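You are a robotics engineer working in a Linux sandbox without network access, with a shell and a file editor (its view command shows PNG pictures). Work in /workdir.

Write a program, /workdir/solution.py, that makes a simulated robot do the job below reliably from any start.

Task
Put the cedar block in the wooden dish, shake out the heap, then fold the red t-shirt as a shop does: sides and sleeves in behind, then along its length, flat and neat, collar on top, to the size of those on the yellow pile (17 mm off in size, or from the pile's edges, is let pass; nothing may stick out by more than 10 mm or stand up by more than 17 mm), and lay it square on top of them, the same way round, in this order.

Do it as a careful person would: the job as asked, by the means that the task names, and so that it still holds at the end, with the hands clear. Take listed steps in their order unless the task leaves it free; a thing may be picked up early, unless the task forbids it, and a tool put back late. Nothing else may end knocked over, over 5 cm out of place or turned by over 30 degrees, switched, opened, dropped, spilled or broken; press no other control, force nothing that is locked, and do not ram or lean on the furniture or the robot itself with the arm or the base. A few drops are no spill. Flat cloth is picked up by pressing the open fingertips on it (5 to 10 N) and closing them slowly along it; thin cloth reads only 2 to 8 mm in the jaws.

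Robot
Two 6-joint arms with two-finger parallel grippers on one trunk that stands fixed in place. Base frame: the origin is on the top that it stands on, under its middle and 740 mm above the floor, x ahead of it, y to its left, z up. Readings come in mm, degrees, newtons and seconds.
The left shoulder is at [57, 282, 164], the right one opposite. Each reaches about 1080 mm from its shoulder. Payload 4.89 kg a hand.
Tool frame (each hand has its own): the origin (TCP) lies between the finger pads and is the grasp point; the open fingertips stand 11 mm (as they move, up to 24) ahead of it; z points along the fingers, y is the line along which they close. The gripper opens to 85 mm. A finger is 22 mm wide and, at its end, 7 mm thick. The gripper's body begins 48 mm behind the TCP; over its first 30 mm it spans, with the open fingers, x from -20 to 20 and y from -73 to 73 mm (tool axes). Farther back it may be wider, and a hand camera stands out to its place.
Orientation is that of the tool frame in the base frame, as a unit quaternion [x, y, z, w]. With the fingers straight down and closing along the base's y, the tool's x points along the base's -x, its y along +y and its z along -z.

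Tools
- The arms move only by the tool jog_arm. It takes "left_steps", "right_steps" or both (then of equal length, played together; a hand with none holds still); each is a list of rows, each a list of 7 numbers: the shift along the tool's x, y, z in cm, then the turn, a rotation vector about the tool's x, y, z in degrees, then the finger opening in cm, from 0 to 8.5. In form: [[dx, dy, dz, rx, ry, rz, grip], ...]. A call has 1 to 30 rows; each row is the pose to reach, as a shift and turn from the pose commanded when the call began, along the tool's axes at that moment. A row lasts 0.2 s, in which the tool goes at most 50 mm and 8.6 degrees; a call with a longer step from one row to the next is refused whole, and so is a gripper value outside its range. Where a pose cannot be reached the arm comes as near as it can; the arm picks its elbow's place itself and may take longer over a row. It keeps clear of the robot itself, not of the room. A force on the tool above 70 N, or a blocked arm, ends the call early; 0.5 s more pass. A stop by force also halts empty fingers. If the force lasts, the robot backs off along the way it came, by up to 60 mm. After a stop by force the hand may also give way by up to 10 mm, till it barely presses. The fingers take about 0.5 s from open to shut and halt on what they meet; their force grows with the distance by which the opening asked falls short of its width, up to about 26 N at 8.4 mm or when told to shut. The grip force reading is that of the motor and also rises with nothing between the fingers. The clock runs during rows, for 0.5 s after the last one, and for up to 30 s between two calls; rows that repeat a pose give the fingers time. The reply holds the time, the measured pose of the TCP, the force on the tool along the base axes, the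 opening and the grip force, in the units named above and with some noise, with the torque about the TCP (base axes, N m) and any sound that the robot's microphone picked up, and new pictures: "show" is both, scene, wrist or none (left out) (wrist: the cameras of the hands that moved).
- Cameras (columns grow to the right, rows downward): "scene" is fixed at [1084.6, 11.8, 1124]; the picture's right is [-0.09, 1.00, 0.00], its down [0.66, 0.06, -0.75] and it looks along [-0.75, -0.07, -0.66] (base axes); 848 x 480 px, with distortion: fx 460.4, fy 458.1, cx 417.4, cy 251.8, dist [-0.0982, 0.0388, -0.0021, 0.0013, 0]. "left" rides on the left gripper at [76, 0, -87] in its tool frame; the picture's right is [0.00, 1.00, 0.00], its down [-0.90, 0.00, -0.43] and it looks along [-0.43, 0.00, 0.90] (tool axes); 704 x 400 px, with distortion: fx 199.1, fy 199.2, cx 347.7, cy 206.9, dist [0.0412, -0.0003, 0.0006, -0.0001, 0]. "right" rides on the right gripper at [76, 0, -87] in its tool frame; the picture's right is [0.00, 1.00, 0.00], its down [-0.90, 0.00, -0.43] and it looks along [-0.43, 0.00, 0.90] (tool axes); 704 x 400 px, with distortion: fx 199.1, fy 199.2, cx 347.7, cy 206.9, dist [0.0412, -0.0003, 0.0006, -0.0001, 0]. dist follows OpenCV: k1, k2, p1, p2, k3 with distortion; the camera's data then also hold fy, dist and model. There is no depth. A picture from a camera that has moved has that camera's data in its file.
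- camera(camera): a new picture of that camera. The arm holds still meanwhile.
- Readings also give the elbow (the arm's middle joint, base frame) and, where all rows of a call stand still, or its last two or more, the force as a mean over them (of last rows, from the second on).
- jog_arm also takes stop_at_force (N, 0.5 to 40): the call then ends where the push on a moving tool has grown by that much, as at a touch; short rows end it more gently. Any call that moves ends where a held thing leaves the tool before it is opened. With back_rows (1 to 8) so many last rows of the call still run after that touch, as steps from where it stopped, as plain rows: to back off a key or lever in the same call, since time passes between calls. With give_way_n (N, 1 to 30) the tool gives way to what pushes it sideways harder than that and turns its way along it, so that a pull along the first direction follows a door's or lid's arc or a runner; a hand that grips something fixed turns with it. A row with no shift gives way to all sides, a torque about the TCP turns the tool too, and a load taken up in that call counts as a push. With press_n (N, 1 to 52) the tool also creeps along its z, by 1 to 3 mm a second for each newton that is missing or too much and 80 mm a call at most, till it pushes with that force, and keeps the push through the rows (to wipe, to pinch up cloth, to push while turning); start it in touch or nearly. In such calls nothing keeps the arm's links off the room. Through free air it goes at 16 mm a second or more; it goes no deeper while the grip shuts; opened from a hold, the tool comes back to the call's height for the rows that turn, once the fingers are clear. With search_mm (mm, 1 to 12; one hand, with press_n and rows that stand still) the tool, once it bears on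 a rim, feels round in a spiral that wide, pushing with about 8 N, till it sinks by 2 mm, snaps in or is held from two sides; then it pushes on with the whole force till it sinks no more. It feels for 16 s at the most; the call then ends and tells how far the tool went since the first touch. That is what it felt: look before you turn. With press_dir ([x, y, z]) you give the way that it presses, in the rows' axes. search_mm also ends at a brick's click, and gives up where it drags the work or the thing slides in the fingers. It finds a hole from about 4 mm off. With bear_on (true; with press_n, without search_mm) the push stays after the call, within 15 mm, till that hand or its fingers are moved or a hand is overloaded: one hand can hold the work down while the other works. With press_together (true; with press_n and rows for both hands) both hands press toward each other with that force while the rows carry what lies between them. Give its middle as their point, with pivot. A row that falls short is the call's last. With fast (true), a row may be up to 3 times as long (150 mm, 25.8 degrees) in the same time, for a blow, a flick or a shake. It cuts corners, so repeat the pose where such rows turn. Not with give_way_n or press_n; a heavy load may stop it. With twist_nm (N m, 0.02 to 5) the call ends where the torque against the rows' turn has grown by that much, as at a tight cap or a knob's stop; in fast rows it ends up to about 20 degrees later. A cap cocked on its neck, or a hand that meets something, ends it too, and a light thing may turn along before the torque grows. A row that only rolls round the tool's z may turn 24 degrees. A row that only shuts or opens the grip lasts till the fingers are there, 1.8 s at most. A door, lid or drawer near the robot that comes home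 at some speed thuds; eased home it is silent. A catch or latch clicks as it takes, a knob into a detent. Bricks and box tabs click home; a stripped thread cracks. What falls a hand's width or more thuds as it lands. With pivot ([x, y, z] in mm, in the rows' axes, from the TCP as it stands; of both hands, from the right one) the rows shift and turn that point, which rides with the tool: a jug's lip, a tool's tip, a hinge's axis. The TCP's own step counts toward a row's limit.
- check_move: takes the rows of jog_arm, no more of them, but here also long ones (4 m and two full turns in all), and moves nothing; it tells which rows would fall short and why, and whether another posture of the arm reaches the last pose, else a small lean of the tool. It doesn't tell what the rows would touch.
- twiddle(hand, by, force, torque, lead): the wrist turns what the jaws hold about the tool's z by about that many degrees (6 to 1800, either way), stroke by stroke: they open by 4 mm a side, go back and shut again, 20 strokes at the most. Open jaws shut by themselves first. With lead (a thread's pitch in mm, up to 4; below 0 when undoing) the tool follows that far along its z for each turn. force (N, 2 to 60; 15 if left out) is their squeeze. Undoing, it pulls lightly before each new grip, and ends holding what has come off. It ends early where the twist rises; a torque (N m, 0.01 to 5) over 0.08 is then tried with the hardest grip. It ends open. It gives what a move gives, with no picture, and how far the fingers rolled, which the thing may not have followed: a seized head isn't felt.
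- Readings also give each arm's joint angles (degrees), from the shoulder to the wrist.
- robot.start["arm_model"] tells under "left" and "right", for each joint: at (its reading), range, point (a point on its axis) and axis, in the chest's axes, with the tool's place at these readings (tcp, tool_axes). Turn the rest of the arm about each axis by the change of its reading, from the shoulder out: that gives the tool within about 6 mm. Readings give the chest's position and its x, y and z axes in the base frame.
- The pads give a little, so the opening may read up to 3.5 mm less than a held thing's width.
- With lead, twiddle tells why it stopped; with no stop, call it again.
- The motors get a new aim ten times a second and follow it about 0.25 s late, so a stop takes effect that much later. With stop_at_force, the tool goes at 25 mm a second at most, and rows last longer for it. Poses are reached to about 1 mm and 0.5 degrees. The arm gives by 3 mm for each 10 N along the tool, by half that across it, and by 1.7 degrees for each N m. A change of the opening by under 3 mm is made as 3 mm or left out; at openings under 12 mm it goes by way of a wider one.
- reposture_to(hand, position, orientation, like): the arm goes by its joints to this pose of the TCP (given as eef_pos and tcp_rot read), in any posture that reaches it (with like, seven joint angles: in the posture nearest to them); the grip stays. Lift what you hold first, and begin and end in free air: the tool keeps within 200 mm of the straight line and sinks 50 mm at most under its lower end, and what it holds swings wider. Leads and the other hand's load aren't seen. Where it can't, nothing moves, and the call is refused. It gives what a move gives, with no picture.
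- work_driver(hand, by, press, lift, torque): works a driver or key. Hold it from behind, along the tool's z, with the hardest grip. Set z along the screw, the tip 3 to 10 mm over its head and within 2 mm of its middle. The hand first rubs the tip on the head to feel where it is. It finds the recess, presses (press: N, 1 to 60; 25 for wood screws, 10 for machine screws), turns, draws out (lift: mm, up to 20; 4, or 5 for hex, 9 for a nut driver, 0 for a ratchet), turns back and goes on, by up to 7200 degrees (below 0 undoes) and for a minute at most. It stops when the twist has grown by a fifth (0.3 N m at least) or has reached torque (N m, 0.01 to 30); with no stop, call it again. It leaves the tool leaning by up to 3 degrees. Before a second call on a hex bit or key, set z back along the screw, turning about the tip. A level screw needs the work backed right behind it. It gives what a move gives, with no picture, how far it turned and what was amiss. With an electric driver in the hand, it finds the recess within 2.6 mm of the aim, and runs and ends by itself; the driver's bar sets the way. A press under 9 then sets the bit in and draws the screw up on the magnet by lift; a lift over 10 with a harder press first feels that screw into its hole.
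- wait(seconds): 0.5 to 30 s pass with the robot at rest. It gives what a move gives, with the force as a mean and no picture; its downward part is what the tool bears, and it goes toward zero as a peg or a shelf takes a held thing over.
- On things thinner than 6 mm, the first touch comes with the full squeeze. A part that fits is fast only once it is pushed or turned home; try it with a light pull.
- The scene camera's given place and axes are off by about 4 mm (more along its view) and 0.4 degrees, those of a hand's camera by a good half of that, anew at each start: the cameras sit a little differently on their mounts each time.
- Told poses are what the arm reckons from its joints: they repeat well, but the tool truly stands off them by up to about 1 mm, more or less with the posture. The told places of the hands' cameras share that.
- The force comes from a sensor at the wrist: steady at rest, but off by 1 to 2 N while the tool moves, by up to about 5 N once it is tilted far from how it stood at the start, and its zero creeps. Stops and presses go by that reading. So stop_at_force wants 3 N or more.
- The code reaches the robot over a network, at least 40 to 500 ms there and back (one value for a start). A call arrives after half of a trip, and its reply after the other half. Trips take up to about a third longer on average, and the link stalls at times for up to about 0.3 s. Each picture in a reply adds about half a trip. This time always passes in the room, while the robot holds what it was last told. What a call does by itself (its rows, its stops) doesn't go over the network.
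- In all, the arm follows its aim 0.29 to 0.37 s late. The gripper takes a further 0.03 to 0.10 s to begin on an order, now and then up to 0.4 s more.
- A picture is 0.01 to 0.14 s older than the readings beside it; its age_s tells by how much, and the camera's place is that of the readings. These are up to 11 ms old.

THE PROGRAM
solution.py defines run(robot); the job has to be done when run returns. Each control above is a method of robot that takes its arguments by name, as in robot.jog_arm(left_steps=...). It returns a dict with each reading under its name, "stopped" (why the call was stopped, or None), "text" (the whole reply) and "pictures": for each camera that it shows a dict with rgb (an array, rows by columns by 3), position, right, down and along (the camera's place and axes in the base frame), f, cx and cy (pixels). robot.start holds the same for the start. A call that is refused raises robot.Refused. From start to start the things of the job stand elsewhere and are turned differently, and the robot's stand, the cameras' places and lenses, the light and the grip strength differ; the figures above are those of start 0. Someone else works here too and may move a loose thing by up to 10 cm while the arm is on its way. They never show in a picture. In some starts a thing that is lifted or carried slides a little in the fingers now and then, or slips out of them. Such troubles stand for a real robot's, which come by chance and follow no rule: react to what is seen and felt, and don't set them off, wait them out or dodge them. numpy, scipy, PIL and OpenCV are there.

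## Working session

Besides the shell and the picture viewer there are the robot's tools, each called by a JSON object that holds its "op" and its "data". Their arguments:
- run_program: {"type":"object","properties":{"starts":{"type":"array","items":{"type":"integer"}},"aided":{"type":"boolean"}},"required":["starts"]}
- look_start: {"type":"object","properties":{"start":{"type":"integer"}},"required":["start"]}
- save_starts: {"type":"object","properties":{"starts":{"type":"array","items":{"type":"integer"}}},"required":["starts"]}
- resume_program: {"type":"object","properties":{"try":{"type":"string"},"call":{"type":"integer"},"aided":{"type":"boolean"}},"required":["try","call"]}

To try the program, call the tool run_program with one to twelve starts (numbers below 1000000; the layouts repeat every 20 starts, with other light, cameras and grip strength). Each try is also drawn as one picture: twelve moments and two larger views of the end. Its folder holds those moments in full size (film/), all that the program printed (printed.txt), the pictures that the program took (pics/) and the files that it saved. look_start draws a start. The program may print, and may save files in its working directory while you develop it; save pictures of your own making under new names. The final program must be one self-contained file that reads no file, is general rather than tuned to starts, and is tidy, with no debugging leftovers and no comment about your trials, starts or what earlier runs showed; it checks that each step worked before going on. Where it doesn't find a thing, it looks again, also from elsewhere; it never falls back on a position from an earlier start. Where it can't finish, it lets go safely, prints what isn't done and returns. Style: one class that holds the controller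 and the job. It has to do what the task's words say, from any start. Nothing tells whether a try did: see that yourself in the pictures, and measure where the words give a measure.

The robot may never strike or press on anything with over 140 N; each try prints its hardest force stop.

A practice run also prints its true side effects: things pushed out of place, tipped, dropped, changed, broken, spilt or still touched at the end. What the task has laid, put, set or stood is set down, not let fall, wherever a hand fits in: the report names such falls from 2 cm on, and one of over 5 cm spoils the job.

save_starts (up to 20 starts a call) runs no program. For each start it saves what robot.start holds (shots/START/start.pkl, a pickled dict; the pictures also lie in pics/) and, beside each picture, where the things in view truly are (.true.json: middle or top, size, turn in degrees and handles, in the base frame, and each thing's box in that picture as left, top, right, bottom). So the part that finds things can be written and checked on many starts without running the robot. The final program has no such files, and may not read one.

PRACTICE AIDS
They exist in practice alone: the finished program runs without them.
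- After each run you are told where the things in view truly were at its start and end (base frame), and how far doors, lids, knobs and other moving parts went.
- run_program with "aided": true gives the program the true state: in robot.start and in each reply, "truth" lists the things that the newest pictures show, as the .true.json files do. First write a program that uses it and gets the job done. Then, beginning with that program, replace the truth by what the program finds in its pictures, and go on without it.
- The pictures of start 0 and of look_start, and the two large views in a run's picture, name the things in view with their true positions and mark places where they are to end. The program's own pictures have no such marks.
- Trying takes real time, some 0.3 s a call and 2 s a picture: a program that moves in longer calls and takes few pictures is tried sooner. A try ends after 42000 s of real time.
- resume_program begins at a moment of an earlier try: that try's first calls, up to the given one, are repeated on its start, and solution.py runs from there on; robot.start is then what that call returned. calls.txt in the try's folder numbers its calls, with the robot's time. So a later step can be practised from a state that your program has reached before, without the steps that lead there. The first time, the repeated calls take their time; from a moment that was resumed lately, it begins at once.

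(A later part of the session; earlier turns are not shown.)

```bash
cd /workdir && cat src/a_head.py src/b_see.py src/z_run.py
```

```text
"""Put the block in the dish, shake out the red t-shirt, fold it and lay it on the yellow pile.

Lengths are in mm and angles in degrees, in the base frame. A hand's pose is seven numbers:
the place of the fingertips (x, y) and the height of their lowest corner, the yaw of the tool (the
fingers close at right angles to it), the lean of the wrist (along x and y) and the finger opening.
"""
from contextlib import suppress
from types import SimpleNamespace

import cv2
import numpy as np
from scipy import ndimage
from scipy.spatial.transform import Rotation

HANDS = ("left", "right")


def vec(*numbers):
    return np.array(numbers, float)


def heading(angle):
    angle = np.radians(angle)
    return np.stack([np.cos(angle), np.sin(angle)], -1)


def bearing(direction):
    return np.degrees(np.arctan2(direction[..., 1], direction[..., 0]))


def wrap(angle):
    return (angle + 180) % 360 - 180


def length(vector):
    return np.linalg.norm(vector, axis=-1)


def unit(vector):
    return vector / np.maximum(length(vector), 1e-9)[..., None]


def leftward(direction):
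    return np.stack([-direction[..., 1], direction[..., 0]], -1)


def pose(place, height, yaw, opening=0.0, lean=(0.0, 0.0)):
    return vec(place[0], place[1], height, yaw, lean[0], lean[1], opening)


def changed(old, rise=0.0, shift=(0.0, 0.0), opening=None):
    return pose(old[:2] + shift, old[2] + rise, old[3], old[6] if opening is None else opening, old[4:6])


def along(corners, step):
    """Points spread evenly along a chain of corners."""
    points = []
    for a, b in zip(corners, corners[1:]):
        count = max(1, round(length(b - a) / step))
        points += [a + (b - a) * (k + 0.5) / count for k in range(count)]
    return np.array(points)


# ---------------------------------------------------------------------------- the arms

SHOULDER = vec(60, -420, 164)
JOINT_RANGE = np.array([[-170, 170], [-95, 112], [2, 158], [-66, 273], [15, 165], [-175, 175]])
# Each link is a row of balls between two points of the arm:
# the points, the stretch between them that it covers, the radii at its ends, the count.
LINKS = {"foot": ((0, 1), (0, 1), (72, 72), 2), "shoulder": ((1, 2), (0, 1.07), (82, 93), 3),
         "upper arm": ((2, 3), (0.2, 0.53), (54, 64), 3), "elbow cap": ((2, 3), (0.69, 0.89), (74, 107), 3),
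         "elbow": ((4, 3), (0, 0.6), (70, 70), 2), "forearm": ((4, 5), (0.15, 0.9), (52, 56), 7),
         "wrist": ((5, 6), (0, 0.8), (62, 75), 3), "knuckle": ((6, 7), (0.45, 0.96), (40, 51), 2),
         "hand": ((7, 8), (0.2, 1.3), (42, 38), 6), "camera": ((9, 9), (0, 0), (25, 25), 1),
         "fingers": ((10, 11), (0, 1), (22, 22), 2)}
BALL_MIX = np.array([np.eye(12)[a] * (1 - f) + np.eye(12)[b] * f
                     for (a, b), stretch, _, count in LINKS.values() for f in np.linspace(*stretch, count)])
BALL_RADIUS = np.concatenate([np.linspace(*radii, count) for _, _, radii, count in LINKS.values()])
BALL_LINK = np.repeat(np.arange(len(LINKS)), [link[3] for link in LINKS.values()])
LEANS = np.array([(x, y) for x in range(-56, 57, 8) for y in range(-56, 57, 8) if np.hypot(x, y) <= 57], float)
ARM_GAP, HOVER = 10, 22
HALF_WAY_DOWN = vec(0, 0, HOVER / 2, 0, 0, 0, 0)


def fingertips(axes, opening):
    """From the TCP to the middle of the fingertips, at the height of their lowest corner."""
    reach = 24 - 57 * (1 - np.sqrt(1 - ((opening / 2 - 5) / 57) ** 2))
    drop = 9 * abs(axes[..., 2:, 0]) + (opening / 2 + 5) * abs(axes[..., 2:, 1])
    return axes[..., 2] * reach - drop * vec(0, 0, 1)


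def tilting(lean):
    lean = np.radians(lean)
    return Rotation.from_rotvec(np.stack([-lean[..., 1], lean[..., 0], 0 * lean[..., 0]], -1)).as_matrix()


def tool_frames(poses):
    """TCP places and tool axes (as columns) of a list of poses."""
    upright = np.zeros((len(poses), 3, 3))
    upright[:, :2, 0] = -heading(poses[:, 3])
    upright[:, :2, 1] = heading(poses[:, 3] + 90)
    upright[:, 2, 2] = -1
    axes = tilting(poses[:, 4:6]) @ upright
    return poses[:, :3] - fingertips(axes, poses[:, 6:]), axes


def arm_shape(hand, poses):
    """Balls that cover the arm in its elbow-up posture, and the room left to its joints' ends."""
    def dot(a, b):
        return (a * b).sum(1)

    tcp, axes = tool_frames(poses)
    side = -1 if hand == "left" else 1
    mirror, up = vec(1, side, 1), vec(0, 0, 1)
    tool_x, tool_z = axes[..., 0] * mirror, axes[..., 2] * mirror
    wrist = tcp * mirror - 242 * tool_z
    radius = np.maximum(length((wrist - SHOULDER)[:, :2]), 1)
    pan = np.radians(bearing(wrist - SHOULDER)) - np.arcsin(np.minimum(134 / radius, 1))
    out = np.stack([np.cos(pan), np.sin(pan), 0 * pan], 1)
    inward = np.cross(up, out)
    knuckle = unit(np.cross(tool_z, inward))
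    reach, rise = dot(wrist - 100 * knuckle - SHOULDER, out), (wrist - 100 * knuckle - SHOULDER)[:, 2]
    cosine = (reach ** 2 + rise ** 2 - 425 ** 2 - 392 ** 2) / (2 * 425 * 392)
    bend = np.arccos(np.clip(cosine, -1, 1))
    lift = np.arctan2(reach, rise) - np.arctan2(392 * np.sin(bend), 425 + 392 * np.cos(bend))
    joints = np.degrees(np.stack([
        pan, lift, bend, lift + bend + np.arctan2(knuckle[:, 2], dot(knuckle, out)),
        np.arccos(np.clip(dot(tool_z, inward), -1, 1)),
        np.arctan2(dot(np.cross(tool_x, knuckle), tool_z), -dot(tool_x, knuckle))], 1))
    joints[:, 5] += 360 * np.round((joints[:, 0] - side * poses[:, 3] - joints[:, 5]) / 360)
    room = 5 * np.minimum(joints - JOINT_RANGE[:, 0], JOINT_RANGE[:, 1] - joints).min(1)
    room = np.minimum.reduce([room, radius - 160, (0.96 - cosine) * 300])
    shoulder = SHOULDER + 0 * out
    elbow = shoulder + 425 * (np.sin(lift)[:, None] * out + np.cos(lift)[:, None] * up)
    chain = [shoulder - 100 * up, shoulder, shoulder + 138 * inward, elbow + 138 * inward, elbow,
             shoulder + reach[:, None] * out + rise[:, None] * up, wrist - 100 * knuckle, wrist]
    on_tool = [(0, 0, -70), (76, 0, -87), (0, 42, -45), (0, -42, -45)]
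    points = [p * mirror for p in chain] + [tcp + axes @ vec(*p) for p in on_tool]
    return (BALL_MIX @ np.stack(points, 1)).astype(np.float32), room


def ball_gap(balls, others, mine=slice(None), theirs=slice(None)):
    a, b = balls[..., mine, :], others[..., theirs, :]
    squares = (a * a).sum(-1)[..., None] + (b * b).sum(-1)[..., None, :] - 2 * a @ np.swapaxes(b, -1, -2)
    gaps = np.sqrt(np.maximum(squares, 0)) - (BALL_RADIUS[mine][:, None] + BALL_RADIUS[theirs]).astype(np.float32)
    return gaps.min((-1, -2))


def arm_room(hand, poses, table_edge):
    """The arm's balls and their least distance from its own body, the mast, the top and the room.

    The bench stands between a wall on the left and a pillar on the right.
    """
    balls, room = arm_shape(hand, poses)
    x, y, z = np.moveaxis(balls, -1, 0)
    behind = min(table_edge - 625, 0)
    wall = np.hypot(np.maximum(x - behind + 65, 0), np.maximum(477 - y, 0))
    pillar = np.hypot(np.maximum(x - behind - 70, 0), np.maximum(y + 532, 0))
    mast = np.minimum(np.hypot(x - 25 + 0.236 * z, y) - 28, length(balls - vec(0, 0, 50)) - 60)
    moving = BALL_LINK >= 2
    gaps = [(np.minimum.reduce([wall, pillar, mast]) - BALL_RADIUS)[:, moving].min(1),
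            (z - BALL_RADIUS)[:, moving & (BALL_LINK <= 7)].min(1) - 35,
            ball_gap(balls, balls, BALL_LINK >= 7, BALL_LINK <= 3), room]
    return balls, np.minimum.reduce(gaps)


def best_leans(hand, path, fixed, others, table_edge):
    """Lean the wrist along a path of poses, as little as keeps the arm clear of everything."""
    options = np.repeat(path[:, None], len(LEANS), 1)
    astray = length(LEANS - path[:, None, 4:6])
    options[..., 4:6] = LEANS
    balls, room = arm_room(hand, options.reshape(-1, 7), table_edge)
    balls = balls.reshape(len(path), len(LEANS), -1, 3)
    room = np.minimum(room.reshape(len(path), -1), ball_gap(balls, others[:, None]) - ARM_GAP)
    cost = astray ** 2 / 10 + np.maximum(16 - room, 0) ** 2 * 4
    cost[fixed] = 1e4 * astray[fixed] ** 2
    change = length(LEANS[:, None] - LEANS)
    change = change ** 2 * np.where(change < 12, 0.3, 30)
    total, came_from = cost[0], []
    for row in cost[1:]:
        came_from.append((total + change).argmin(1))
        total = row + (total + change).min(1)
    picks = [total.argmin()]
    for previous in came_from[::-1]:
        picks.append(previous[picks[-1]])
    leaned = path.copy()
    leaned[~fixed, 4:6] = ndimage.gaussian_filter1d(LEANS[picks[::-1]], 0.7, axis=0, mode="nearest")[~fixed]
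    return leaned


def pair_room(paths, table_edge):
    """The least clearance of the two arms, pose by pose."""
    (left, left_room), (right, right_room) = (arm_room(hand, paths[hand], table_edge) for hand in HANDS)
    return np.minimum.reduce([left_room, right_room, ball_gap(left, right) - ARM_GAP])


def line_of(pair):
    """Bearing from the right hand's place to the left hand's; 90 is the natural one."""
    return wrap(bearing(pair[..., 0, :2] - pair[..., 1, :2]) - 90) + 90


def stance_options(places, height, yaws, pitches, opening):
    """For each place, the poses with any of its yaws and any lean about the fingers' line."""
    options = np.zeros((len(places), yaws.shape[1], len(pitches), 7))
    options[..., :2] = places[:, None, None]
    options[..., 2] = height
    options[..., 3] = yaws[..., None]
    options[..., 4:6] = heading(yaws)[:, :, None] * pitches[:, None]
    options[..., 6] = opening
    return options.reshape(len(places), -1, 7)


def cramp(room):
    return np.maximum(22 - room, 0) ** 2 / 8 + 1000 * (room < 4)


def best_stances(pairs, height, table_edge, twists=(0,), pitches=(0, 20, -20), opening=32):
    """For pairs of places: both hands' poses, closing across the line between them, and their cost."""
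    options, balls, costs = [], [], []
    for index, hand in enumerate(HANDS):
        yaws = line_of(pairs)[:, None] + vec(*twists) - 180 * (hand == "left")
        options.append(stance_options(pairs[:, index], height, yaws, vec(*pitches), opening))
        shape, room = arm_room(hand, options[-1].reshape(-1, 7) + HALF_WAY_DOWN, table_edge)
        balls.append(shape.reshape(len(pairs), -1, len(BALL_RADIUS), 3))
        liking = (np.minimum(abs(vec(*twists)), 30)[:, None] / 10 + vec(*pitches) ** 2 / 40).ravel()
        costs.append(cramp(room).reshape(len(pairs), -1) + liking)
    total = costs[0][:, :, None] + costs[1][:, None] + cramp(ball_gap(balls[0][:, :, None], balls[1][:, None]) - ARM_GAP)
    rows = np.arange(len(pairs))
    left, right = np.unravel_index(total.reshape(len(pairs), -1).argmin(1), total.shape[1:])
    return np.stack([options[0][rows, left], options[1][rows, right]], 1), total[rows, left, right]


def spread(corners, counts):
    """Poses between corners, so many for each leg, with the first corner in front."""
    legs = [np.linspace(a, b, count + 1)[1:] for a, b, count in zip(corners, corners[1:], counts)]
    return np.vstack([corners[:1]] + legs)


def rows_needed(path, step, turn):
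    tcp, axes = tool_frames(path)
    turns = Rotation.from_matrix(np.swapaxes(axes[:-1], 1, 2) @ axes[1:]).magnitude()
    need = np.maximum.reduce([length(np.diff(tcp, axis=0)) / step, np.degrees(turns) / turn,
                              abs(np.diff(path[:, 3])) / turn])
    return np.maximum(np.ceil(need - 1e-6), 1).astype(int)

# ---------------------------------------------------------------------------- the pictures

CELL = 2.0
CORNER = vec(-200, -780)
GRID = np.stack(np.meshgrid(np.arange(CORNER[0], 780, CELL), np.arange(CORNER[1], 560, CELL), indexing="ij"), -1)


def project(picture, places, height):
    """A picture's log colours at a grid of places on a level plane, and how far down in it they lie."""
    rays = np.dstack([places, np.full(places.shape[:2], float(height))]) - picture["position"]
    depth = np.maximum(rays @ picture["along"], 1e-3)
    x, y = rays @ picture["right"] / depth, rays @ picture["down"] / depth
    k1, k2, p1, p2, k3 = picture["dist"]
    r2 = np.minimum(x * x + y * y, 6)
    gain = 1 + k1 * r2 + k2 * r2 ** 2 + k3 * r2 ** 3
    column = picture["cx"] + picture["f"] * (x * gain + 2 * p1 * x * y + p2 * (r2 + 2 * x * x))
    row = picture["cy"] + picture["fy"] * (y * gain + p1 * (r2 + 2 * y * y) + 2 * p2 * x * y)
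    rgb = np.asarray(picture["rgb"])
    seen = (r2 < 6) & (column > 2) & (column < rgb.shape[1] - 3) & (row > 3) & (row < 0.75 * rgb.shape[0])
    column, row = (np.where(seen, a, -9).astype(np.float32) for a in (column, row))
    return np.log(cv2.remap(rgb, column, row, cv2.INTER_LINEAR).astype(np.float32) + 6), row / rgb.shape[0]


def plan_view(picture, height):
    """A picture as seen from straight above on a level plane.

    Gives redness, yellowness and brightness, each relative to the bare top, and where it saw.
    """
    logs, row = project(picture, GRID, height)
    colour = np.dstack([logs[..., 0] - logs[..., 1], logs[..., 1] - logs[..., 2], logs.mean(-1)])
    wood = colour[(row > 0) & (GRID[..., 0] < 650) & (abs(GRID[..., 1] + 100) < 550)]
    wood = wood[wood[:, 2] > np.percentile(wood[:, 2], 90) - 0.45]
    colour -= np.median(wood, 0)
    fingers = (row > 0.54) & (colour[..., 2] < -1.0) & (colour[..., 0] < 0.1)
    return colour, (row > 0) & ~fingers


def cells(points):
    return (np.asarray(points, float) - CORNER) / CELL


def sample(field, points):
    return ndimage.map_coordinates(field.astype(np.float32, copy=False), np.moveaxis(cells(points), -1, 0),
                                   order=1, mode="nearest")


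def painted(outline):
    image = np.zeros(GRID.shape[:2], np.uint8)
    cv2.fillPoly(image, [np.round(cells(outline)[:, ::-1] * 8).astype(np.int32)], 1, shift=3)
    return image > 0


def depth_in(mask):
    """Distance from the mask's border: positive inside, negative outside."""
    inside, outside = (cv2.distanceTransform(m.astype(np.uint8), cv2.DIST_L2, 5) for m in (mask, ~mask))
    return np.where(mask, inside - 0.5, 0.5 - np.minimum(outside, 999)) * CELL


def patches(mask, least_area):
    """The connected parts of a mask with their holes filled, largest first."""
    mask = cv2.morphologyEx(mask.astype(np.uint8), cv2.MORPH_OPEN, np.ones((3, 3), np.uint8))
    count, labels, stats, _ = cv2.connectedComponentsWithStats(mask, connectivity=4)
    order = sorted(range(1, count), key=lambda k: -stats[k, cv2.CC_STAT_AREA])
    return [painted(border(labels == k)) for k in order if stats[k, cv2.CC_STAT_AREA] * CELL ** 2 >= least_area]


def border(mask):
    """The mask's outline, running anticlockwise."""
    contours = cv2.findContours(mask.astype(np.uint8), cv2.RETR_EXTERNAL, cv2.CHAIN_APPROX_NONE)[0]
    points = CORNER + max(contours, key=len)[:, 0, ::-1] * CELL
    return points if cv2.contourArea(points.astype(np.float32), True) > 0 else points[::-1]


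def tips(mask):
    """The places where the mask's outline turns outward sharply."""
    outline = ndimage.gaussian_filter1d(border(mask), 2, axis=0, mode="wrap")
    turn = wrap(bearing(np.roll(outline, -13, 0) - outline) - bearing(outline - np.roll(outline, 13, 0)))
    return outline[(turn > 30) & (turn == ndimage.maximum_filter1d(turn, 25, mode="wrap"))]


def inside(depth, place, margin):
    """The point nearest to a place that lies so far inside the mask."""
    points = GRID[depth >= min(margin, depth.max())]
    return points[length(points - place).argmin()]


def is_red(colour):
    return (colour[..., 0] > 0.30) & (colour[..., 1] < 0.05 + 0.25 * colour[..., 0])


def is_yellow(colour):
    return colour @ vec(-2, 1, 0.15) > 0.19


def rectangle(mask):
    """The box round a mask: its middle, the bearing of its long side and its size."""
    middle, (a, b), angle = cv2.minAreaRect(border(mask).astype(np.float32))
    return SimpleNamespace(middle=vec(*middle), angle=angle if a > b else angle + 90, mask=mask,
                           size=vec(max(a, b), min(a, b)) + CELL)


def frame(middle, angle):
    return SimpleNamespace(middle=middle, angle=angle)


def in_box(box, points):
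    """Points as seen from a box or frame: along its length and to its left."""
    return (points - box.middle) @ heading(vec(box.angle, box.angle + 90)).T


def from_box(box, points):
    return box.middle + np.asarray(points, float) @ heading(vec(box.angle, box.angle + 90))


def within(box, points):
    """How far points lie inside a box's sides."""
    return (box.size / 2 - abs(in_box(box, points))).min(-1)


def best_box(mask, seen, size, slack):
    """The well-filled box of about the given size that lies wholly in view, if there is one."""
    boxes = [rectangle(patch) for patch in patches(mask & seen, 0.4 * size.prod())]
    boxes = [box for box in boxes if (abs(box.size - size) < slack).all() and in_view(box.mask, seen)
             and box.mask.sum() * CELL ** 2 > 0.75 * box.size.prod()]
    return min(boxes, key=lambda box: length(box.size - size), default=None)


def in_view(mask, seen):
    return (ndimage.binary_dilation(mask, iterations=3) & ~mask & ~seen).sum() < 40


def front_edge(first, second):
    """The top ends where two views from different places no longer agree on its plane."""
    band = (GRID[0, :, 1] > -400) & (GRID[0, :, 1] < -20)
    grains, both = [], True
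    for picture in (first, second):
        colour, seen = plan_view(picture, 0)
        grain = ndimage.gaussian_filter(colour[..., 2], (1, 3)) - ndimage.gaussian_filter(colour[..., 2], (4, 12))
        grains.append(grain[:, band])
        both = both & ndimage.binary_erosion(seen, iterations=6)[:, band]
    a, b = (g * both - (g * both).mean(1, keepdims=True) for g in grains)
    agreement = 2 * (a * b).sum(1) / ((a * a + b * b).sum(1) + 1e-9)
    usable = (GRID[:, 0, 0] > 330) & (both.mean(1) > 0.4)
    return GRID[np.argmax(np.cumsum((agreement - 0.6) * usable)), 0, 0]


def relief(pictures, box, floor):
    """Heights over the inner part of a box: those at which the cloth's grain agrees in all pictures."""
    places = from_box(box, np.stack(np.meshgrid(*(np.arange(-half, half, 1.5) for half in box.size / 2)), -1))
    heights, agreement = floor + np.arange(0, 70, 2), []
    for height in heights:
        images = np.array([project(picture, places, height)[0].mean(-1) for picture in pictures])
        grains = ndimage.gaussian_filter(images, (0, 0.7, 0.7)) - ndimage.gaussian_filter(images, (0, 3, 3))
        grains /= np.sqrt(ndimage.gaussian_filter(grains ** 2, (0, 3, 3))) + 1e-3
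        agreement.append(ndimage.gaussian_filter(grains.mean(0) ** 2, 6))
    return ndimage.median_filter(heights[np.argmax(agreement, 0)], 7)[within(box, places) > 22]


# ---------------------------------------------------------------------------- the shirt's pattern

# Half of the flat shirt, as (up from the hem, out from the middle).
HEM, ARMPIT, CUFF_LOW, CUFF_TIP, SHOULDER_SEAM = vec(0, 148), vec(256, 148), vec(248, 184), vec(318, 241), vec(390, 136)
NECKLINE = np.array([(405, 94), (416, 64), (434, 51), (425, 0)], float)
MOTIF = vec(290, 0)
FLIP = vec(1, -1)


def both_halves(points):
    return np.vstack([points, points[::-1] * FLIP])


SHIRT = both_halves(np.vstack([HEM, ARMPIT, CUFF_LOW, CUFF_TIP, SHOULDER_SEAM, NECKLINE]))
TRUNK = both_halves(np.vstack([HEM, ARMPIT, SHOULDER_SEAM, NECKLINE]))
TOP_EDGE = both_halves(along(np.vstack([SHOULDER_SEAM, NECKLINE]), 10))
HEM_EDGE = both_halves(along(np.vstack([vec(0, 0), HEM, vec(235, 148)]), 10))
TRUNK_EDGE = np.vstack([TOP_EDGE, HEM_EDGE])
# Where it is held by its top or its hem, as the left and the right hand lay it down.
BY_TOP, BY_HEM = np.array([(384, -118), (384, 118)], float), np.array([(14, 134), (14, -134)], float)
# The line of the first fold, and the outline that it leaves.
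BY_SIDE = np.array([(384, 91), (16, 91)], float)
ONE_SIDE_IN = np.vstack([vec(0, 91), vec(405, 91), SHIRT[7:]])
# Cloth that was hung by one point, as (out from that point, across).
ROPE = np.array([(0, 40), (200, 120), (440, 60), (440, -60), (200, -120), (0, -40)], float)


def warp_terms(points):
    u, v = (points[..., 0] - 215) / 200, points[..., 1] / 200
    return np.stack([u, v, u * v, u * u, v * v], -1)


def placed(fit, points):
    """Where points of the pattern lie, for a fit (x, y, heading in radians, ten terms of warp)."""
    points = np.asarray(points, float)
    local = points - vec(215, 0) + warp_terms(points) @ fit[3:].reshape(2, 5).T
    up = heading(np.degrees(fit[2]))
    return fit[:2] + local[..., :1] * up + local[..., 1:] * leftward(up)


def fit_edge(depth, edge, fit, give=1.0):
    """Slide, turn and slightly warp a part of the pattern's outline onto the border of a mask."""
    terms, fit = warp_terms(edge), fit.copy()
    for reach, stiffness in ((30, 120), (20, 40), (20, 20), (12, 8), (12, 4), (8, 2.4), (8, 1.6), (6, 1.2), (6, 1.2)):
        points = placed(fit, edge)
        miss = sample(depth, points)
        normal = np.stack([sample(depth, points + d) - sample(depth, points - d) for d in 3 * np.eye(2)], -1) / 6
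        up = heading(np.degrees(fit[2]))
        jacobian = np.column_stack([normal, (normal * leftward(points - fit[:2])).sum(1) / 200,
                                    terms * (normal @ up)[:, None], terms * (normal @ leftward(up))[:, None]])
        weight = 1 / (1 + (miss / reach) ** 2)
        hold = np.r_[np.full(3, 0.01), np.full(10, stiffness / give)]
        step = np.linalg.solve(jacobian.T @ (jacobian * weight[:, None]) + np.diag(hold),
                               -jacobian.T @ (weight * miss) - hold * np.r_[0, 0, 0, fit[3:]])
        step[2] /= 200
        fit += step
    return fit


def match(depth, points, slack=8):
    return np.exp(-(sample(depth, points) / slack) ** 2).mean(-1)


def rigid(place, angle):
    return np.r_[place, np.radians(angle), np.zeros(10)]


def seeds(depth, outline, edge, anchor, count=5):
    """Unwarped fits that put one point of the pattern on the outline and best match an edge."""
    angles = np.arange(0, 360, 6)
    up = heading(angles)[:, None]
    points = np.vstack([edge[::2], vec(215, 0)]) - anchor
    points = outline[:, None, None] + points[:, :1] * up + points[:, 1:] * leftward(up)
    score = match(depth, points[:, :, :-1], 14) * (sample(depth, points[:, :, -1]) > -40)
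    score *= score == ndimage.maximum_filter(score, 7, mode="wrap")
    best = zip(*np.unravel_index(np.argsort(-score, None)[:count], score.shape))
    return [rigid(points[i, k, -1], angles[k]) for i, k in best]


def read_shirt(colour, mask):
    """Fit the pattern to the cloth, and tell how well its top and its hem match and which face is up."""
    depth, outline = depth_in(mask), border(mask)[::5]
    starts = [fit for edge, anchor in ((HEM_EDGE, vec(0, 0)), (TRUNK_EDGE, vec(0, 0)), (TRUNK_EDGE, NECKLINE[-1]))
              for fit in seeds(depth, outline, edge, anchor)]
    motif = (colour[..., 1] - colour[..., 0] > 0.1) & (depth > 6)
    readings = []
    for start in starts:
        fit = fit_edge(depth, TRUNK_EDGE, start)
        whole = painted(placed(fit, along(np.vstack([SHIRT, SHIRT[0]]), 25)))
        shirt = SimpleNamespace(mask=mask, depth=depth, fit=fit, face_up=motif.sum() * CELL ** 2 > 500,
                                top=match(depth, placed(fit, TOP_EDGE)), hem=match(depth, placed(fit, HEM_EDGE)),
                                overlap=(whole & mask).sum() / (whole | mask).sum(), warp=length(fit[3:]))
        shirt.flat = shirt.top > 0.72 and shirt.hem > 0.88 and shirt.overlap > 0.88 and shirt.warp < 26
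        astray = length(GRID[motif].mean(0) - placed(fit, MOTIF)) if shirt.face_up else 0
        shirt.score = shirt.top / 2 + shirt.hem + shirt.overlap - shirt.warp / 200 - min(max(astray - 30, 0) / 150, 0.5)
        readings.append(shirt)
    return max(readings, key=lambda shirt: shirt.score)


def span(work, axis, at):
    """The two ends of the folded cloth along one axis of its frame, at a place on the other."""
    points = in_box(work, work.outline)
    apart = abs(points[:, 1 - axis] - at)
    crossing = points[apart < apart.min() + 3, axis]
    return vec(crossing.min() - 1, crossing.max() + 1)


def read_folds(cloth, angle):
    """Measure cloth that is being folded, in a frame along its first fold, and tell its stage.

    The angle is a rough bearing of that fold, from the hem toward the collar.
    """
    work = frame(cloth.middle, angle)
    work.outline = border(cloth.mask)
    for _ in range(4):
        ahead = in_box(work, work.outline)[:, 0]
        stations = np.linspace(ahead.min() + 35, ahead.max() - 35, 24)
        right, left = np.array([span(work, 1, station) for station in stations]).T
        widths = left - right
        straight = left if widths.max() > 230 else (left + right) / 2
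        work.angle += np.degrees(np.arctan2(np.median(straight[12:] - straight[:12]), stations[12] - stations[0]))
    work.size = vec(np.ptp(ahead) + CELL, np.median(widths))
    work.middle = from_box(work, ((ahead.min() + ahead.max()) / 2, np.median(left) - work.size[1] / 2))
    narrow = 150 < widths.min() and 167 < widths[10:].min() and widths.max() < 203
    if np.ptp(left) > 20:
        work.stage = None
    elif 206 < work.size[0] < 246:
        work.stage = "packet" if narrow and cloth.face_up else None
    elif 410 < work.size[0] < 458 and not cloth.face_up:
        sleeve_out = 212 < widths[:11].min() and widths[:11].max() < 265 and 295 < widths.max() < 355
        work.stage = "strip" if narrow else "one side in" if sleeve_out else None
    else:
        work.stage = None
    return work


def run(robot):
    ShirtFolder(robot).run()
```

```bash
cd /workdir && sed -n 255,500p src/c_job.py
```

```text
        self.move({"right": [changed(self.at["right"], opening=0)]}, exact="all")
        self.holding = ("right",)
        self.check_grip("block", 12)
        for _ in range(4):
            down = self.grip_on(self.dish, DISH_FLOOR, 0)
            self.travel({"right": changed(down, 120, 85 * heading(down[3]))})
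            self.check_grip("block", 12)
            before, self.dish = self.dish, self.find_dish(self.picture("right")) or self.dish
            if length(self.dish.middle - before.middle) > 20:
                continue
            down = self.grip_on(self.dish, DISH_FLOOR, 0)
            self.move({"right": [changed(down, 70), changed(down, 30)]}, 30, "end")
            self.move({"right": [changed(down, -2)]}, 4, "all", stop_at_force=4)
            if self.at["right"][2] < DISH_FLOOR + 14:
                break
        self.release([self.opening("right") + 14] * 2)

    def see_block_in_dish(self):
        self.dish = self.search("dish", self.find_dish, "right", self.dish.middle, 240)
        block = self.find_block(self.picture("right"))
        return block is not None and block.floor == DISH_FLOOR

    def clear_pile(self):
        for _ in range(5):
            try:
                self.move_block()
            except RuntimeError as trouble:
                self.recover(trouble, cloth=False)
            if self.see_block_in_dish():
                return
            with suppress(RuntimeError):
                self.see_pile()
        raise RuntimeError("the block does not stay in the dish")

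    # ------------------------------------------------------------------------ holding cloth

    def check_grip(self, name="cloth", least=1.0):
        for hand in self.holding:
            if self.opening(hand) < least:
                raise RuntimeError(f"the {name} is not in the {hand} hand")

    def release(self, openings=(20, 20), way=(0, 0), shifts=(0, 0, 8)):
        """Open the fingers step by step while shifting along a way, and rise with the last shift."""
        steps = list(zip([0] * len(openings) + [50], shifts, [*openings, openings[-1]]))
        self.move({hand: [changed(self.at[hand], rise, shift * vec(*way), opening) for rise, shift, opening in steps]
                   for hand in self.holding}, 30)
        self.holding = ()

    def footing(self, places):
        """The height that fingers come down on at places, and a cost where they would meet a rim."""
        pile, dish = within(self.pile, places), within(self.dish, places)
        return PILE_TOP * (pile > 0), 1000 * ((pile > -40) & (pile < 15) | (dish > -45))

    def doubt(self, hand, places):
        """A cost for places where that hand has already pinched in vain since the cloth was last laid."""
        return 200 * sum(length(places - stance[hand][:2]) < 25 for stance in self.tried if hand in stance)

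    def stance_for(self, pair, twists=(0, 30, -30), opening=32, floor=None):
        """Both hands' poses for a pinch at two places, and how awkward they are."""
        pair = np.array(pair, float)
        floors, rims = self.footing(pair) if floor is None else (floor, vec(0))
        stances, cost = best_stances(pair[None], 0.5, self.edge, twists, (0, 12, -12, 24, -24), opening)
        stances[0, :, 2] += floors
        return dict(zip(HANDS, stances[0])), cost[0] + rims.sum() + sum(map(self.doubt, HANDS, pair))

    def pinch(self, stance, inward=(0, 0)):
        """Press the open fingertips on the cloth and close them along it, onto the inward one if given."""
        self.tried.append(stance)
        self.travel({**ASIDE, **{hand: changed(goal, HOVER) for hand, goal in stance.items()}}, "end")
        closing = {}
        for hand, goal in stance.items():
            openings = [*np.linspace(goal[6], 13, round((goal[6] - 13) / 9) + 1), 0, 0]
            closing[hand] = [changed(goal, rise) for rise in (13, 8, 5, 3, 1, 0)]
            closing[hand] += [changed(goal, 0, vec(*inward) * (goal[6] - max(opening, 4)) / 2, opening) for opening in openings]
        self.move(closing, exact="all")
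        self.holding = tuple(stance)
        self.check_grip()

    def hold(self):
        """The held edge: its middle (x, y, z), the bearing of the line between the hands, and its width."""
        pair = np.array([self.at[hand][:3] for hand in self.holding])
        if len(pair) == 1:
            return np.r_[pair[0], 90, 0]
        return np.r_[pair.mean(0), line_of(pair), length(pair[0, :2] - pair[1, :2])]

    def carried(self, stops):
        """The hands' poses that take the held edge through stops, given as hold() gives them."""
        now = self.hold()
        stops = np.vstack([now, stops])
        if len(self.holding) == 1:
            stops[:, 3:] = now[3:]
        stops = spread(stops, np.maximum(np.ceil(abs(np.diff(stops[:, 3])) / 18), 1).astype(int))[1:]
        return {hand: [pose(stop[:2] + (0.5 if hand == "left" else -0.5) * stop[4] * heading(stop[3]), stop[2],
                            self.at[hand][3] + stop[3] - now[3]) for stop in stops] for hand in self.holding}

    def carry(self, stops, step=45, **options):
        self.move(self.carried(stops), step, **options)
        self.check_grip()

    def hang(self, height, width=None):
        """Lift the cloth clear over the middle of the top, pull it taut between two hands and shake it."""
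        start = self.hold()
        aside = {("left",): -10, ("right",): -130}.get(self.holding, -100)
        hanging = vec(min(self.edge - 130, 450), aside, height, 90, width or start[4])
        self.carry([start + (0, 0, 70, 0, 0), (start + hanging) / 2 + (0, 0, 90, 0, 0), hanging])
        if len(self.holding) == 2 and not width:
            self.carry([np.r_[hanging[:4], 520]], 16, stop_at_force=3)
            hanging = self.hold() - (0, 0, 0, 0, 12)
        jerks = [(0, 0, 50), (0, 0, -35), (0, 0, -35), (40, 0, 50), (-30, 0, -35), (-30, 0, -35), (30, 0, 40)]
        self.carry([hanging] + [hanging + (*jerk, 0, 0) for jerk in jerks] + [hanging] * 4, 140, fast=True)

    def plan_lay(self, outline, later, width):
        """Where to end a lay (best first), so that the cloth lies free and can be reached later.

        All is given as (out from the held edge, along it toward the left hand). A later task is a
        list of choices; a choice is a pair of places to pinch, and any pairs to carry them to.
        """
        taken = self.pile.mask | self.dish.mask | (GRID[..., 0] < 10)
        for foot, radius in (((-7, 0), 60), ((60, 420), 85), ((60, -420), 85)):
            taken = taken | (length(GRID - foot) < radius)
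        free = depth_in(~taken)
        deep = outline[:, 0].max()
        points = np.vstack([along(np.vstack([outline, outline[0]]), 35), along(np.array([(0, 0), (deep, 0)]), 70)])
        ends = np.array([(0, width / 2), (0, -width / 2)])
        tasks = [([[ends + (share * (deep + 130), 0)]], share * deep + 7, np.inf) for share in (0, 1, 0.5, 0.2)]
        tasks[1:1] = [(choices, 0, most) for choices, most in later]

        def laid(lays, local):
            line = heading(lays[:, None, 2])
            return lays[:, None, :2] - leftward(line) * local[:, :1] + line * local[:, 1:]

        def awkward(lays, pairs, height):
            cost = 0
            for index, pair in enumerate(pairs):
                places, pinching = laid(lays, np.array(pair, float)), height < 20 and not index
                pitches = (0, 24, -24) if pinching else (0, 22, -22, 44, -44)
                cost = cost + best_stances(places, height, self.edge, (0,), pitches)[1]
                cost = cost + (height < 20) * (np.maximum(45 - sample(free, places), 0) ** 2).sum(1) / 4
            return cost

        def best(lays):
            cost = np.zeros(len(lays))
            for drag, weight, overhang in ((0, 1, 1), (70, 0.05, 0.01)):
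                where = laid(lays, points + (drag, 0))
                cost += weight * (np.maximum(28 - sample(free, where), 0) ** 2).sum(1) / 25
                cost += overhang * (np.maximum(where[..., 0] - self.edge + 18, 0) ** 2).sum(1) / 25
            cost += (length(laid(lays, points).mean(1) - (self.edge - 280, -140)) / 100) ** 2
            for count, (choices, height, most) in enumerate(tasks):
                keep = np.argsort(cost)[:1200 // (count + 1)]
                lays, cost = lays[keep], cost[keep]
                cost += np.minimum(np.min([awkward(lays, pairs, height) for pairs in choices], 0), most)
            return lays[np.argsort(cost)]

        def lattice(*axes):
            return np.stack(np.meshgrid(*axes), -1).reshape(-1, 3).astype(float)

        rough = best(lattice(np.arange(60, 620, 35), np.arange(-400, 200, 35), np.arange(-30, 211, 12)))
        fine = best(rough[0] + lattice(np.arange(-24, 25, 12), np.arange(-24, 25, 12), (-6, 0, 6)))
        return np.vstack([fine[:3], rough[:12]])

    def lay(self, outline, held=((0, 1), (0, -1)), later=()):
        """Lower the hanging cloth while drawing it over the top, and let go.

        The outline, the held pair and the later tasks share one frame; gives where that frame comes to lie.
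        """
        held = np.array(held, float)
        edge = frame(held.mean(0), bearing(held[0] - held[1]) - 90)
        outline, width = in_box(edge, outline), self.hold()[4]
        later = [([in_box(edge, np.array(pairs, float)) for pairs in choices], most) for choices, most in later]
        deep = outline[:, 0].max()
        for x, y, line in self.plan_lay(outline, later, max(width, 130)):
            out = heading(line - 90)
            stops = [np.r_[(x, y) + out * far, height, line, width]
                     for far, height in ((deep + 130, deep + 25), (22, 20), (0, 7))]
            if self.plan(self.carried(stops))[1] > 2:
                break
        else:
            raise RuntimeError("there is no room to lay the shirt down")
        self.carry([stops[0]] * 3, 35)
        self.carry(stops[1:], 35)
        self.ends, self.tried = [self.at[hand][:2] for hand in self.holding], []
        self.release(way=-out)
        return frame(from_box(frame(vec(x, y), line - 90), in_box(edge, vec(0, 0))), line - 90 - edge.angle)

    def set_down(self, cloth):
        """Bring what is still in the hands down onto the top."""
        if cloth and self.hold()[2] > 170:
            self.hang(490, self.hold()[4])
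            self.lay(ROPE)
        else:
            self.move({hand: [changed(self.at[hand], 10 * cloth - self.at[hand][2])] for hand in self.holding},
                      12, stop_at_force=5)

    def recover(self, trouble, cloth=True):
        """Get free and put down whatever is still held after a step went wrong."""
        print("setback:", trouble)
        empty = [hand for hand in self.holding if self.opening(hand) < 1]
        self.holding = tuple(hand for hand in self.holding if hand not in empty)
        with suppress(RuntimeError):
            self.make_room()
        with suppress(RuntimeError):
            if empty:
                self.move({hand: [changed(self.at[hand], 30, opening=20)] for hand in empty})
                self.travel({hand: ASIDE[hand] for hand in empty})
        for gently in (cloth, False):
            with suppress(RuntimeError):
                if self.holding:
                    self.set_down(gently)
                    break
        with suppress(RuntimeError):
            if self.holding:
                self.release([24 if cloth else 60] * 2)

    # ------------------------------------------------------------------------ shaking out

    def draw_out(self, shirt):
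        """Pick the heap up by one of its tips, shake it and draw it out over the top."""
        corners = np.vstack([tips(shirt.mask), shirt.middle])
        places = np.array([inside(shirt.depth, corner, 12) for corner in corners])
        floors, liking = self.footing(places)
        liking = liking + length(corners - (self.edge - 250, -140)) / 15 - length(corners - shirt.middle) / 10
        choices = []
        for hand, yaws in (("left", np.arange(-120, 31, 30)), ("right", np.arange(-30, 121, 30))):
            stances, cost = self.one_hand_stance(hand, places, 0.5, yaws, 44)
            cost += liking + self.doubt(hand, places) + self.luck.normal(0, 1.5, len(cost))
            choices.append((cost.min(), hand, changed(stances[cost.argmin()], floors[cost.argmin()])))
        _, hand, stance = min(choices, key=lambda choice: choice[0])
        self.ends = []
        self.pinch({hand: stance})
        self.hang(490)
        self.lay(ROPE, later=[(either_way([(12, 0), (420, 0)]), np.inf)])

    def open_up(self, shirt):
        """Take cloth that shows no known edge by an end that was held last and the tip farthest from there."""
        corners = np.vstack([tips(shirt.mask), shirt.middle])
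        ends = [corners[length(corners - end).argmin()] for end in self.ends]
        if len(ends) == 1:
            far = corners[length(corners - ends[0]).argmax()]
        else:
            far = corners[abs((corners - ends[0]) @ leftward(unit(self.ends[1] - self.ends[0]))).argmax()]
        choices = []
        for end in ends:
            pair = [inside(shirt.depth, place, 12) for place in (end, far)]
            bias = self.luck.uniform(0, 10) + 10 * max(220 - length(end - far), 0)
            choices += [(stance, cost + bias) for stance, cost in map(self.stance_for, (pair, pair[::-1]))]
        stance, cost = min(choices, key=lambda choice: choice[1])
```

```bash
cd /workdir && cat dev/build.py; cat dev/exp/all.py; cat dev/lg.py; cat dev/wk.py; ls dev dev/exp; ls runs/036_start100 | head -80
```

```text
import sys,glob
parts=[open(f).read() for f in sorted(glob.glob('/workdir/src/[a-y]_*.py'))]
if sys.argv[1]=='final': parts.append(open('/workdir/src/z_run.py').read())
else:
    parts+=['\n'+open('/workdir/dev/'+f).read() for f in('draw.py','wrap.py','exp/'+sys.argv[1]+'.py')]
    if len(sys.argv)>2: parts.append('def experiment(J):\n'+''.join('    '+l+'\n' for l in sys.argv[2].split('\n')))
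open('/workdir/solution.py','w').write(''.join(parts)); compile(''.join(parts),'s','exec')
class Stop(Exception): pass
DEV.rounds=0; LIMIT=SimpleNamespace(rounds=1,sim=520)
def _round(J):
    DEV.rounds+=1
    if DEV.rounds>LIMIT.rounds: raise Stop('restart')
def _time(J):
    if J.reply['time_s']>LIMIT.sim: raise Stop('time')
hook('fold_and_stack',before=_round); hook('see_shirt',before=_time)
def experiment(J): J.run()
import sys,re
# compact log: lg.py run start[:from[:to]]...
for a in sys.argv[2:]:
    k,lo,hi=(a.split(':')+['0','9999'][a.count(':'):])[:3]; print('==',k); last=None; n=0
    for l in open(f'/workdir/runs/{sys.argv[1]}_start{k}/log.txt'):
        m=re.match(r'\s*(\d+)\s+(\d+)\s+(\d+) (.*)',l)
        if not m:
            if re.match(r'\w*(Error|Refused)|robot',l): print(l.strip()[:160])
            continue
        t=m[4]
        if not int(lo)<=int(m[1])<=int(hi): continue
        if t.startswith(('find_','edge','== move_block','hung','release','Traceback','== recover')): continue
        if t.startswith('cloth'): t=re.sub(r"\{'lies_open': ([\d.]+).*",r'\1',t).replace(' whole','')
        if t.startswith('work'): t=re.sub(r"\{'lies_open': [\d.]+, 'top_z': (\d+).*",r'z\1',t); t=re.sub(r"[{}']|middle|angle|size|:",'',t)
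        t=re.sub(r' F\[-?\d+, -?\d+, (-?\d+)\]',r' F\1',t); t=re.sub(r'[lr]\[(520, 570|480, -520), 280[^\]]*\] o=8[\d.]+ F-?\d+','',t).replace(', ',',').replace(',0,0]',']')
        if t[:40]==last: continue
        last=t[:40]; n+=1
        if n<70: print((m[1]+' ' if t.startswith(('cloth','work','setb','  TEXT')) else '   ')+t[:230],end='\n' if not t.startswith(('==','cloth','pinched')) else '')
    print()
exec(open('/workdir/dev/lib.py').read())
import re,ast
for d in sorted(sum([glob.glob(f'/workdir/runs/{a}') for a in sys.argv[1:]],[])):
    print('==',d[14:])
    for l in open(d+'/log.txt'):
        m=re.match(r"\s*(\d+)\s+\d+\s+\d+ work (.*?) (UP|dn) (\{.*?\}) R (\[.*?\]) L (\[.*?\]) (.*?) ?(\{'lies.*|None)$",l)
        if not m: continue
        w=ast.literal_eval(m[4]); t=ast.literal_eval(m[8]); F=frame(vec(*w['middle']),w['angle']); R,L=(np.array(ast.literal_eval(m[k])) for k in(5,6))
        f=lambda p:str(np.round(in_box(F,np.array(p,float)[...,:2])).astype(int).tolist()).replace(' ','')
        print(m[1],m[2][:6],m[3],w['size'],'W',*(L-R),'Lp',np.ptp(L),m[7][7:],*(('z%d'%t['top_z'],'neck',f(t['neck']),f(t['own_corners'])) if t else ()))
dev:
alldry.sh
base.py
build.py
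calib.py
cam.py
draw.py
dry.py
e1.py
ed.py
exp
feas.py
feas2.py
fit.py
hmap.py
kin.py
l.sh
last.sh
lay.py
lg.py
lib.py
show.py
src_015
vis.py
wk.py
wrap.py

dev/exp:
all.py
block.py
calib.py
d1.py
d3.py
foldlib.py
lab.py
t1.py
unfold.py
calls.txt
film
film.png
log.txt
pics
printed.txt
solution.py
v026_draw_out.jpg
v035_open_up.jpg
v046_relay.jpg
v056_first_side.jpg
v066_work.jpg
v072_work.jpg
v080_work.jpg
v090_work.jpg
```

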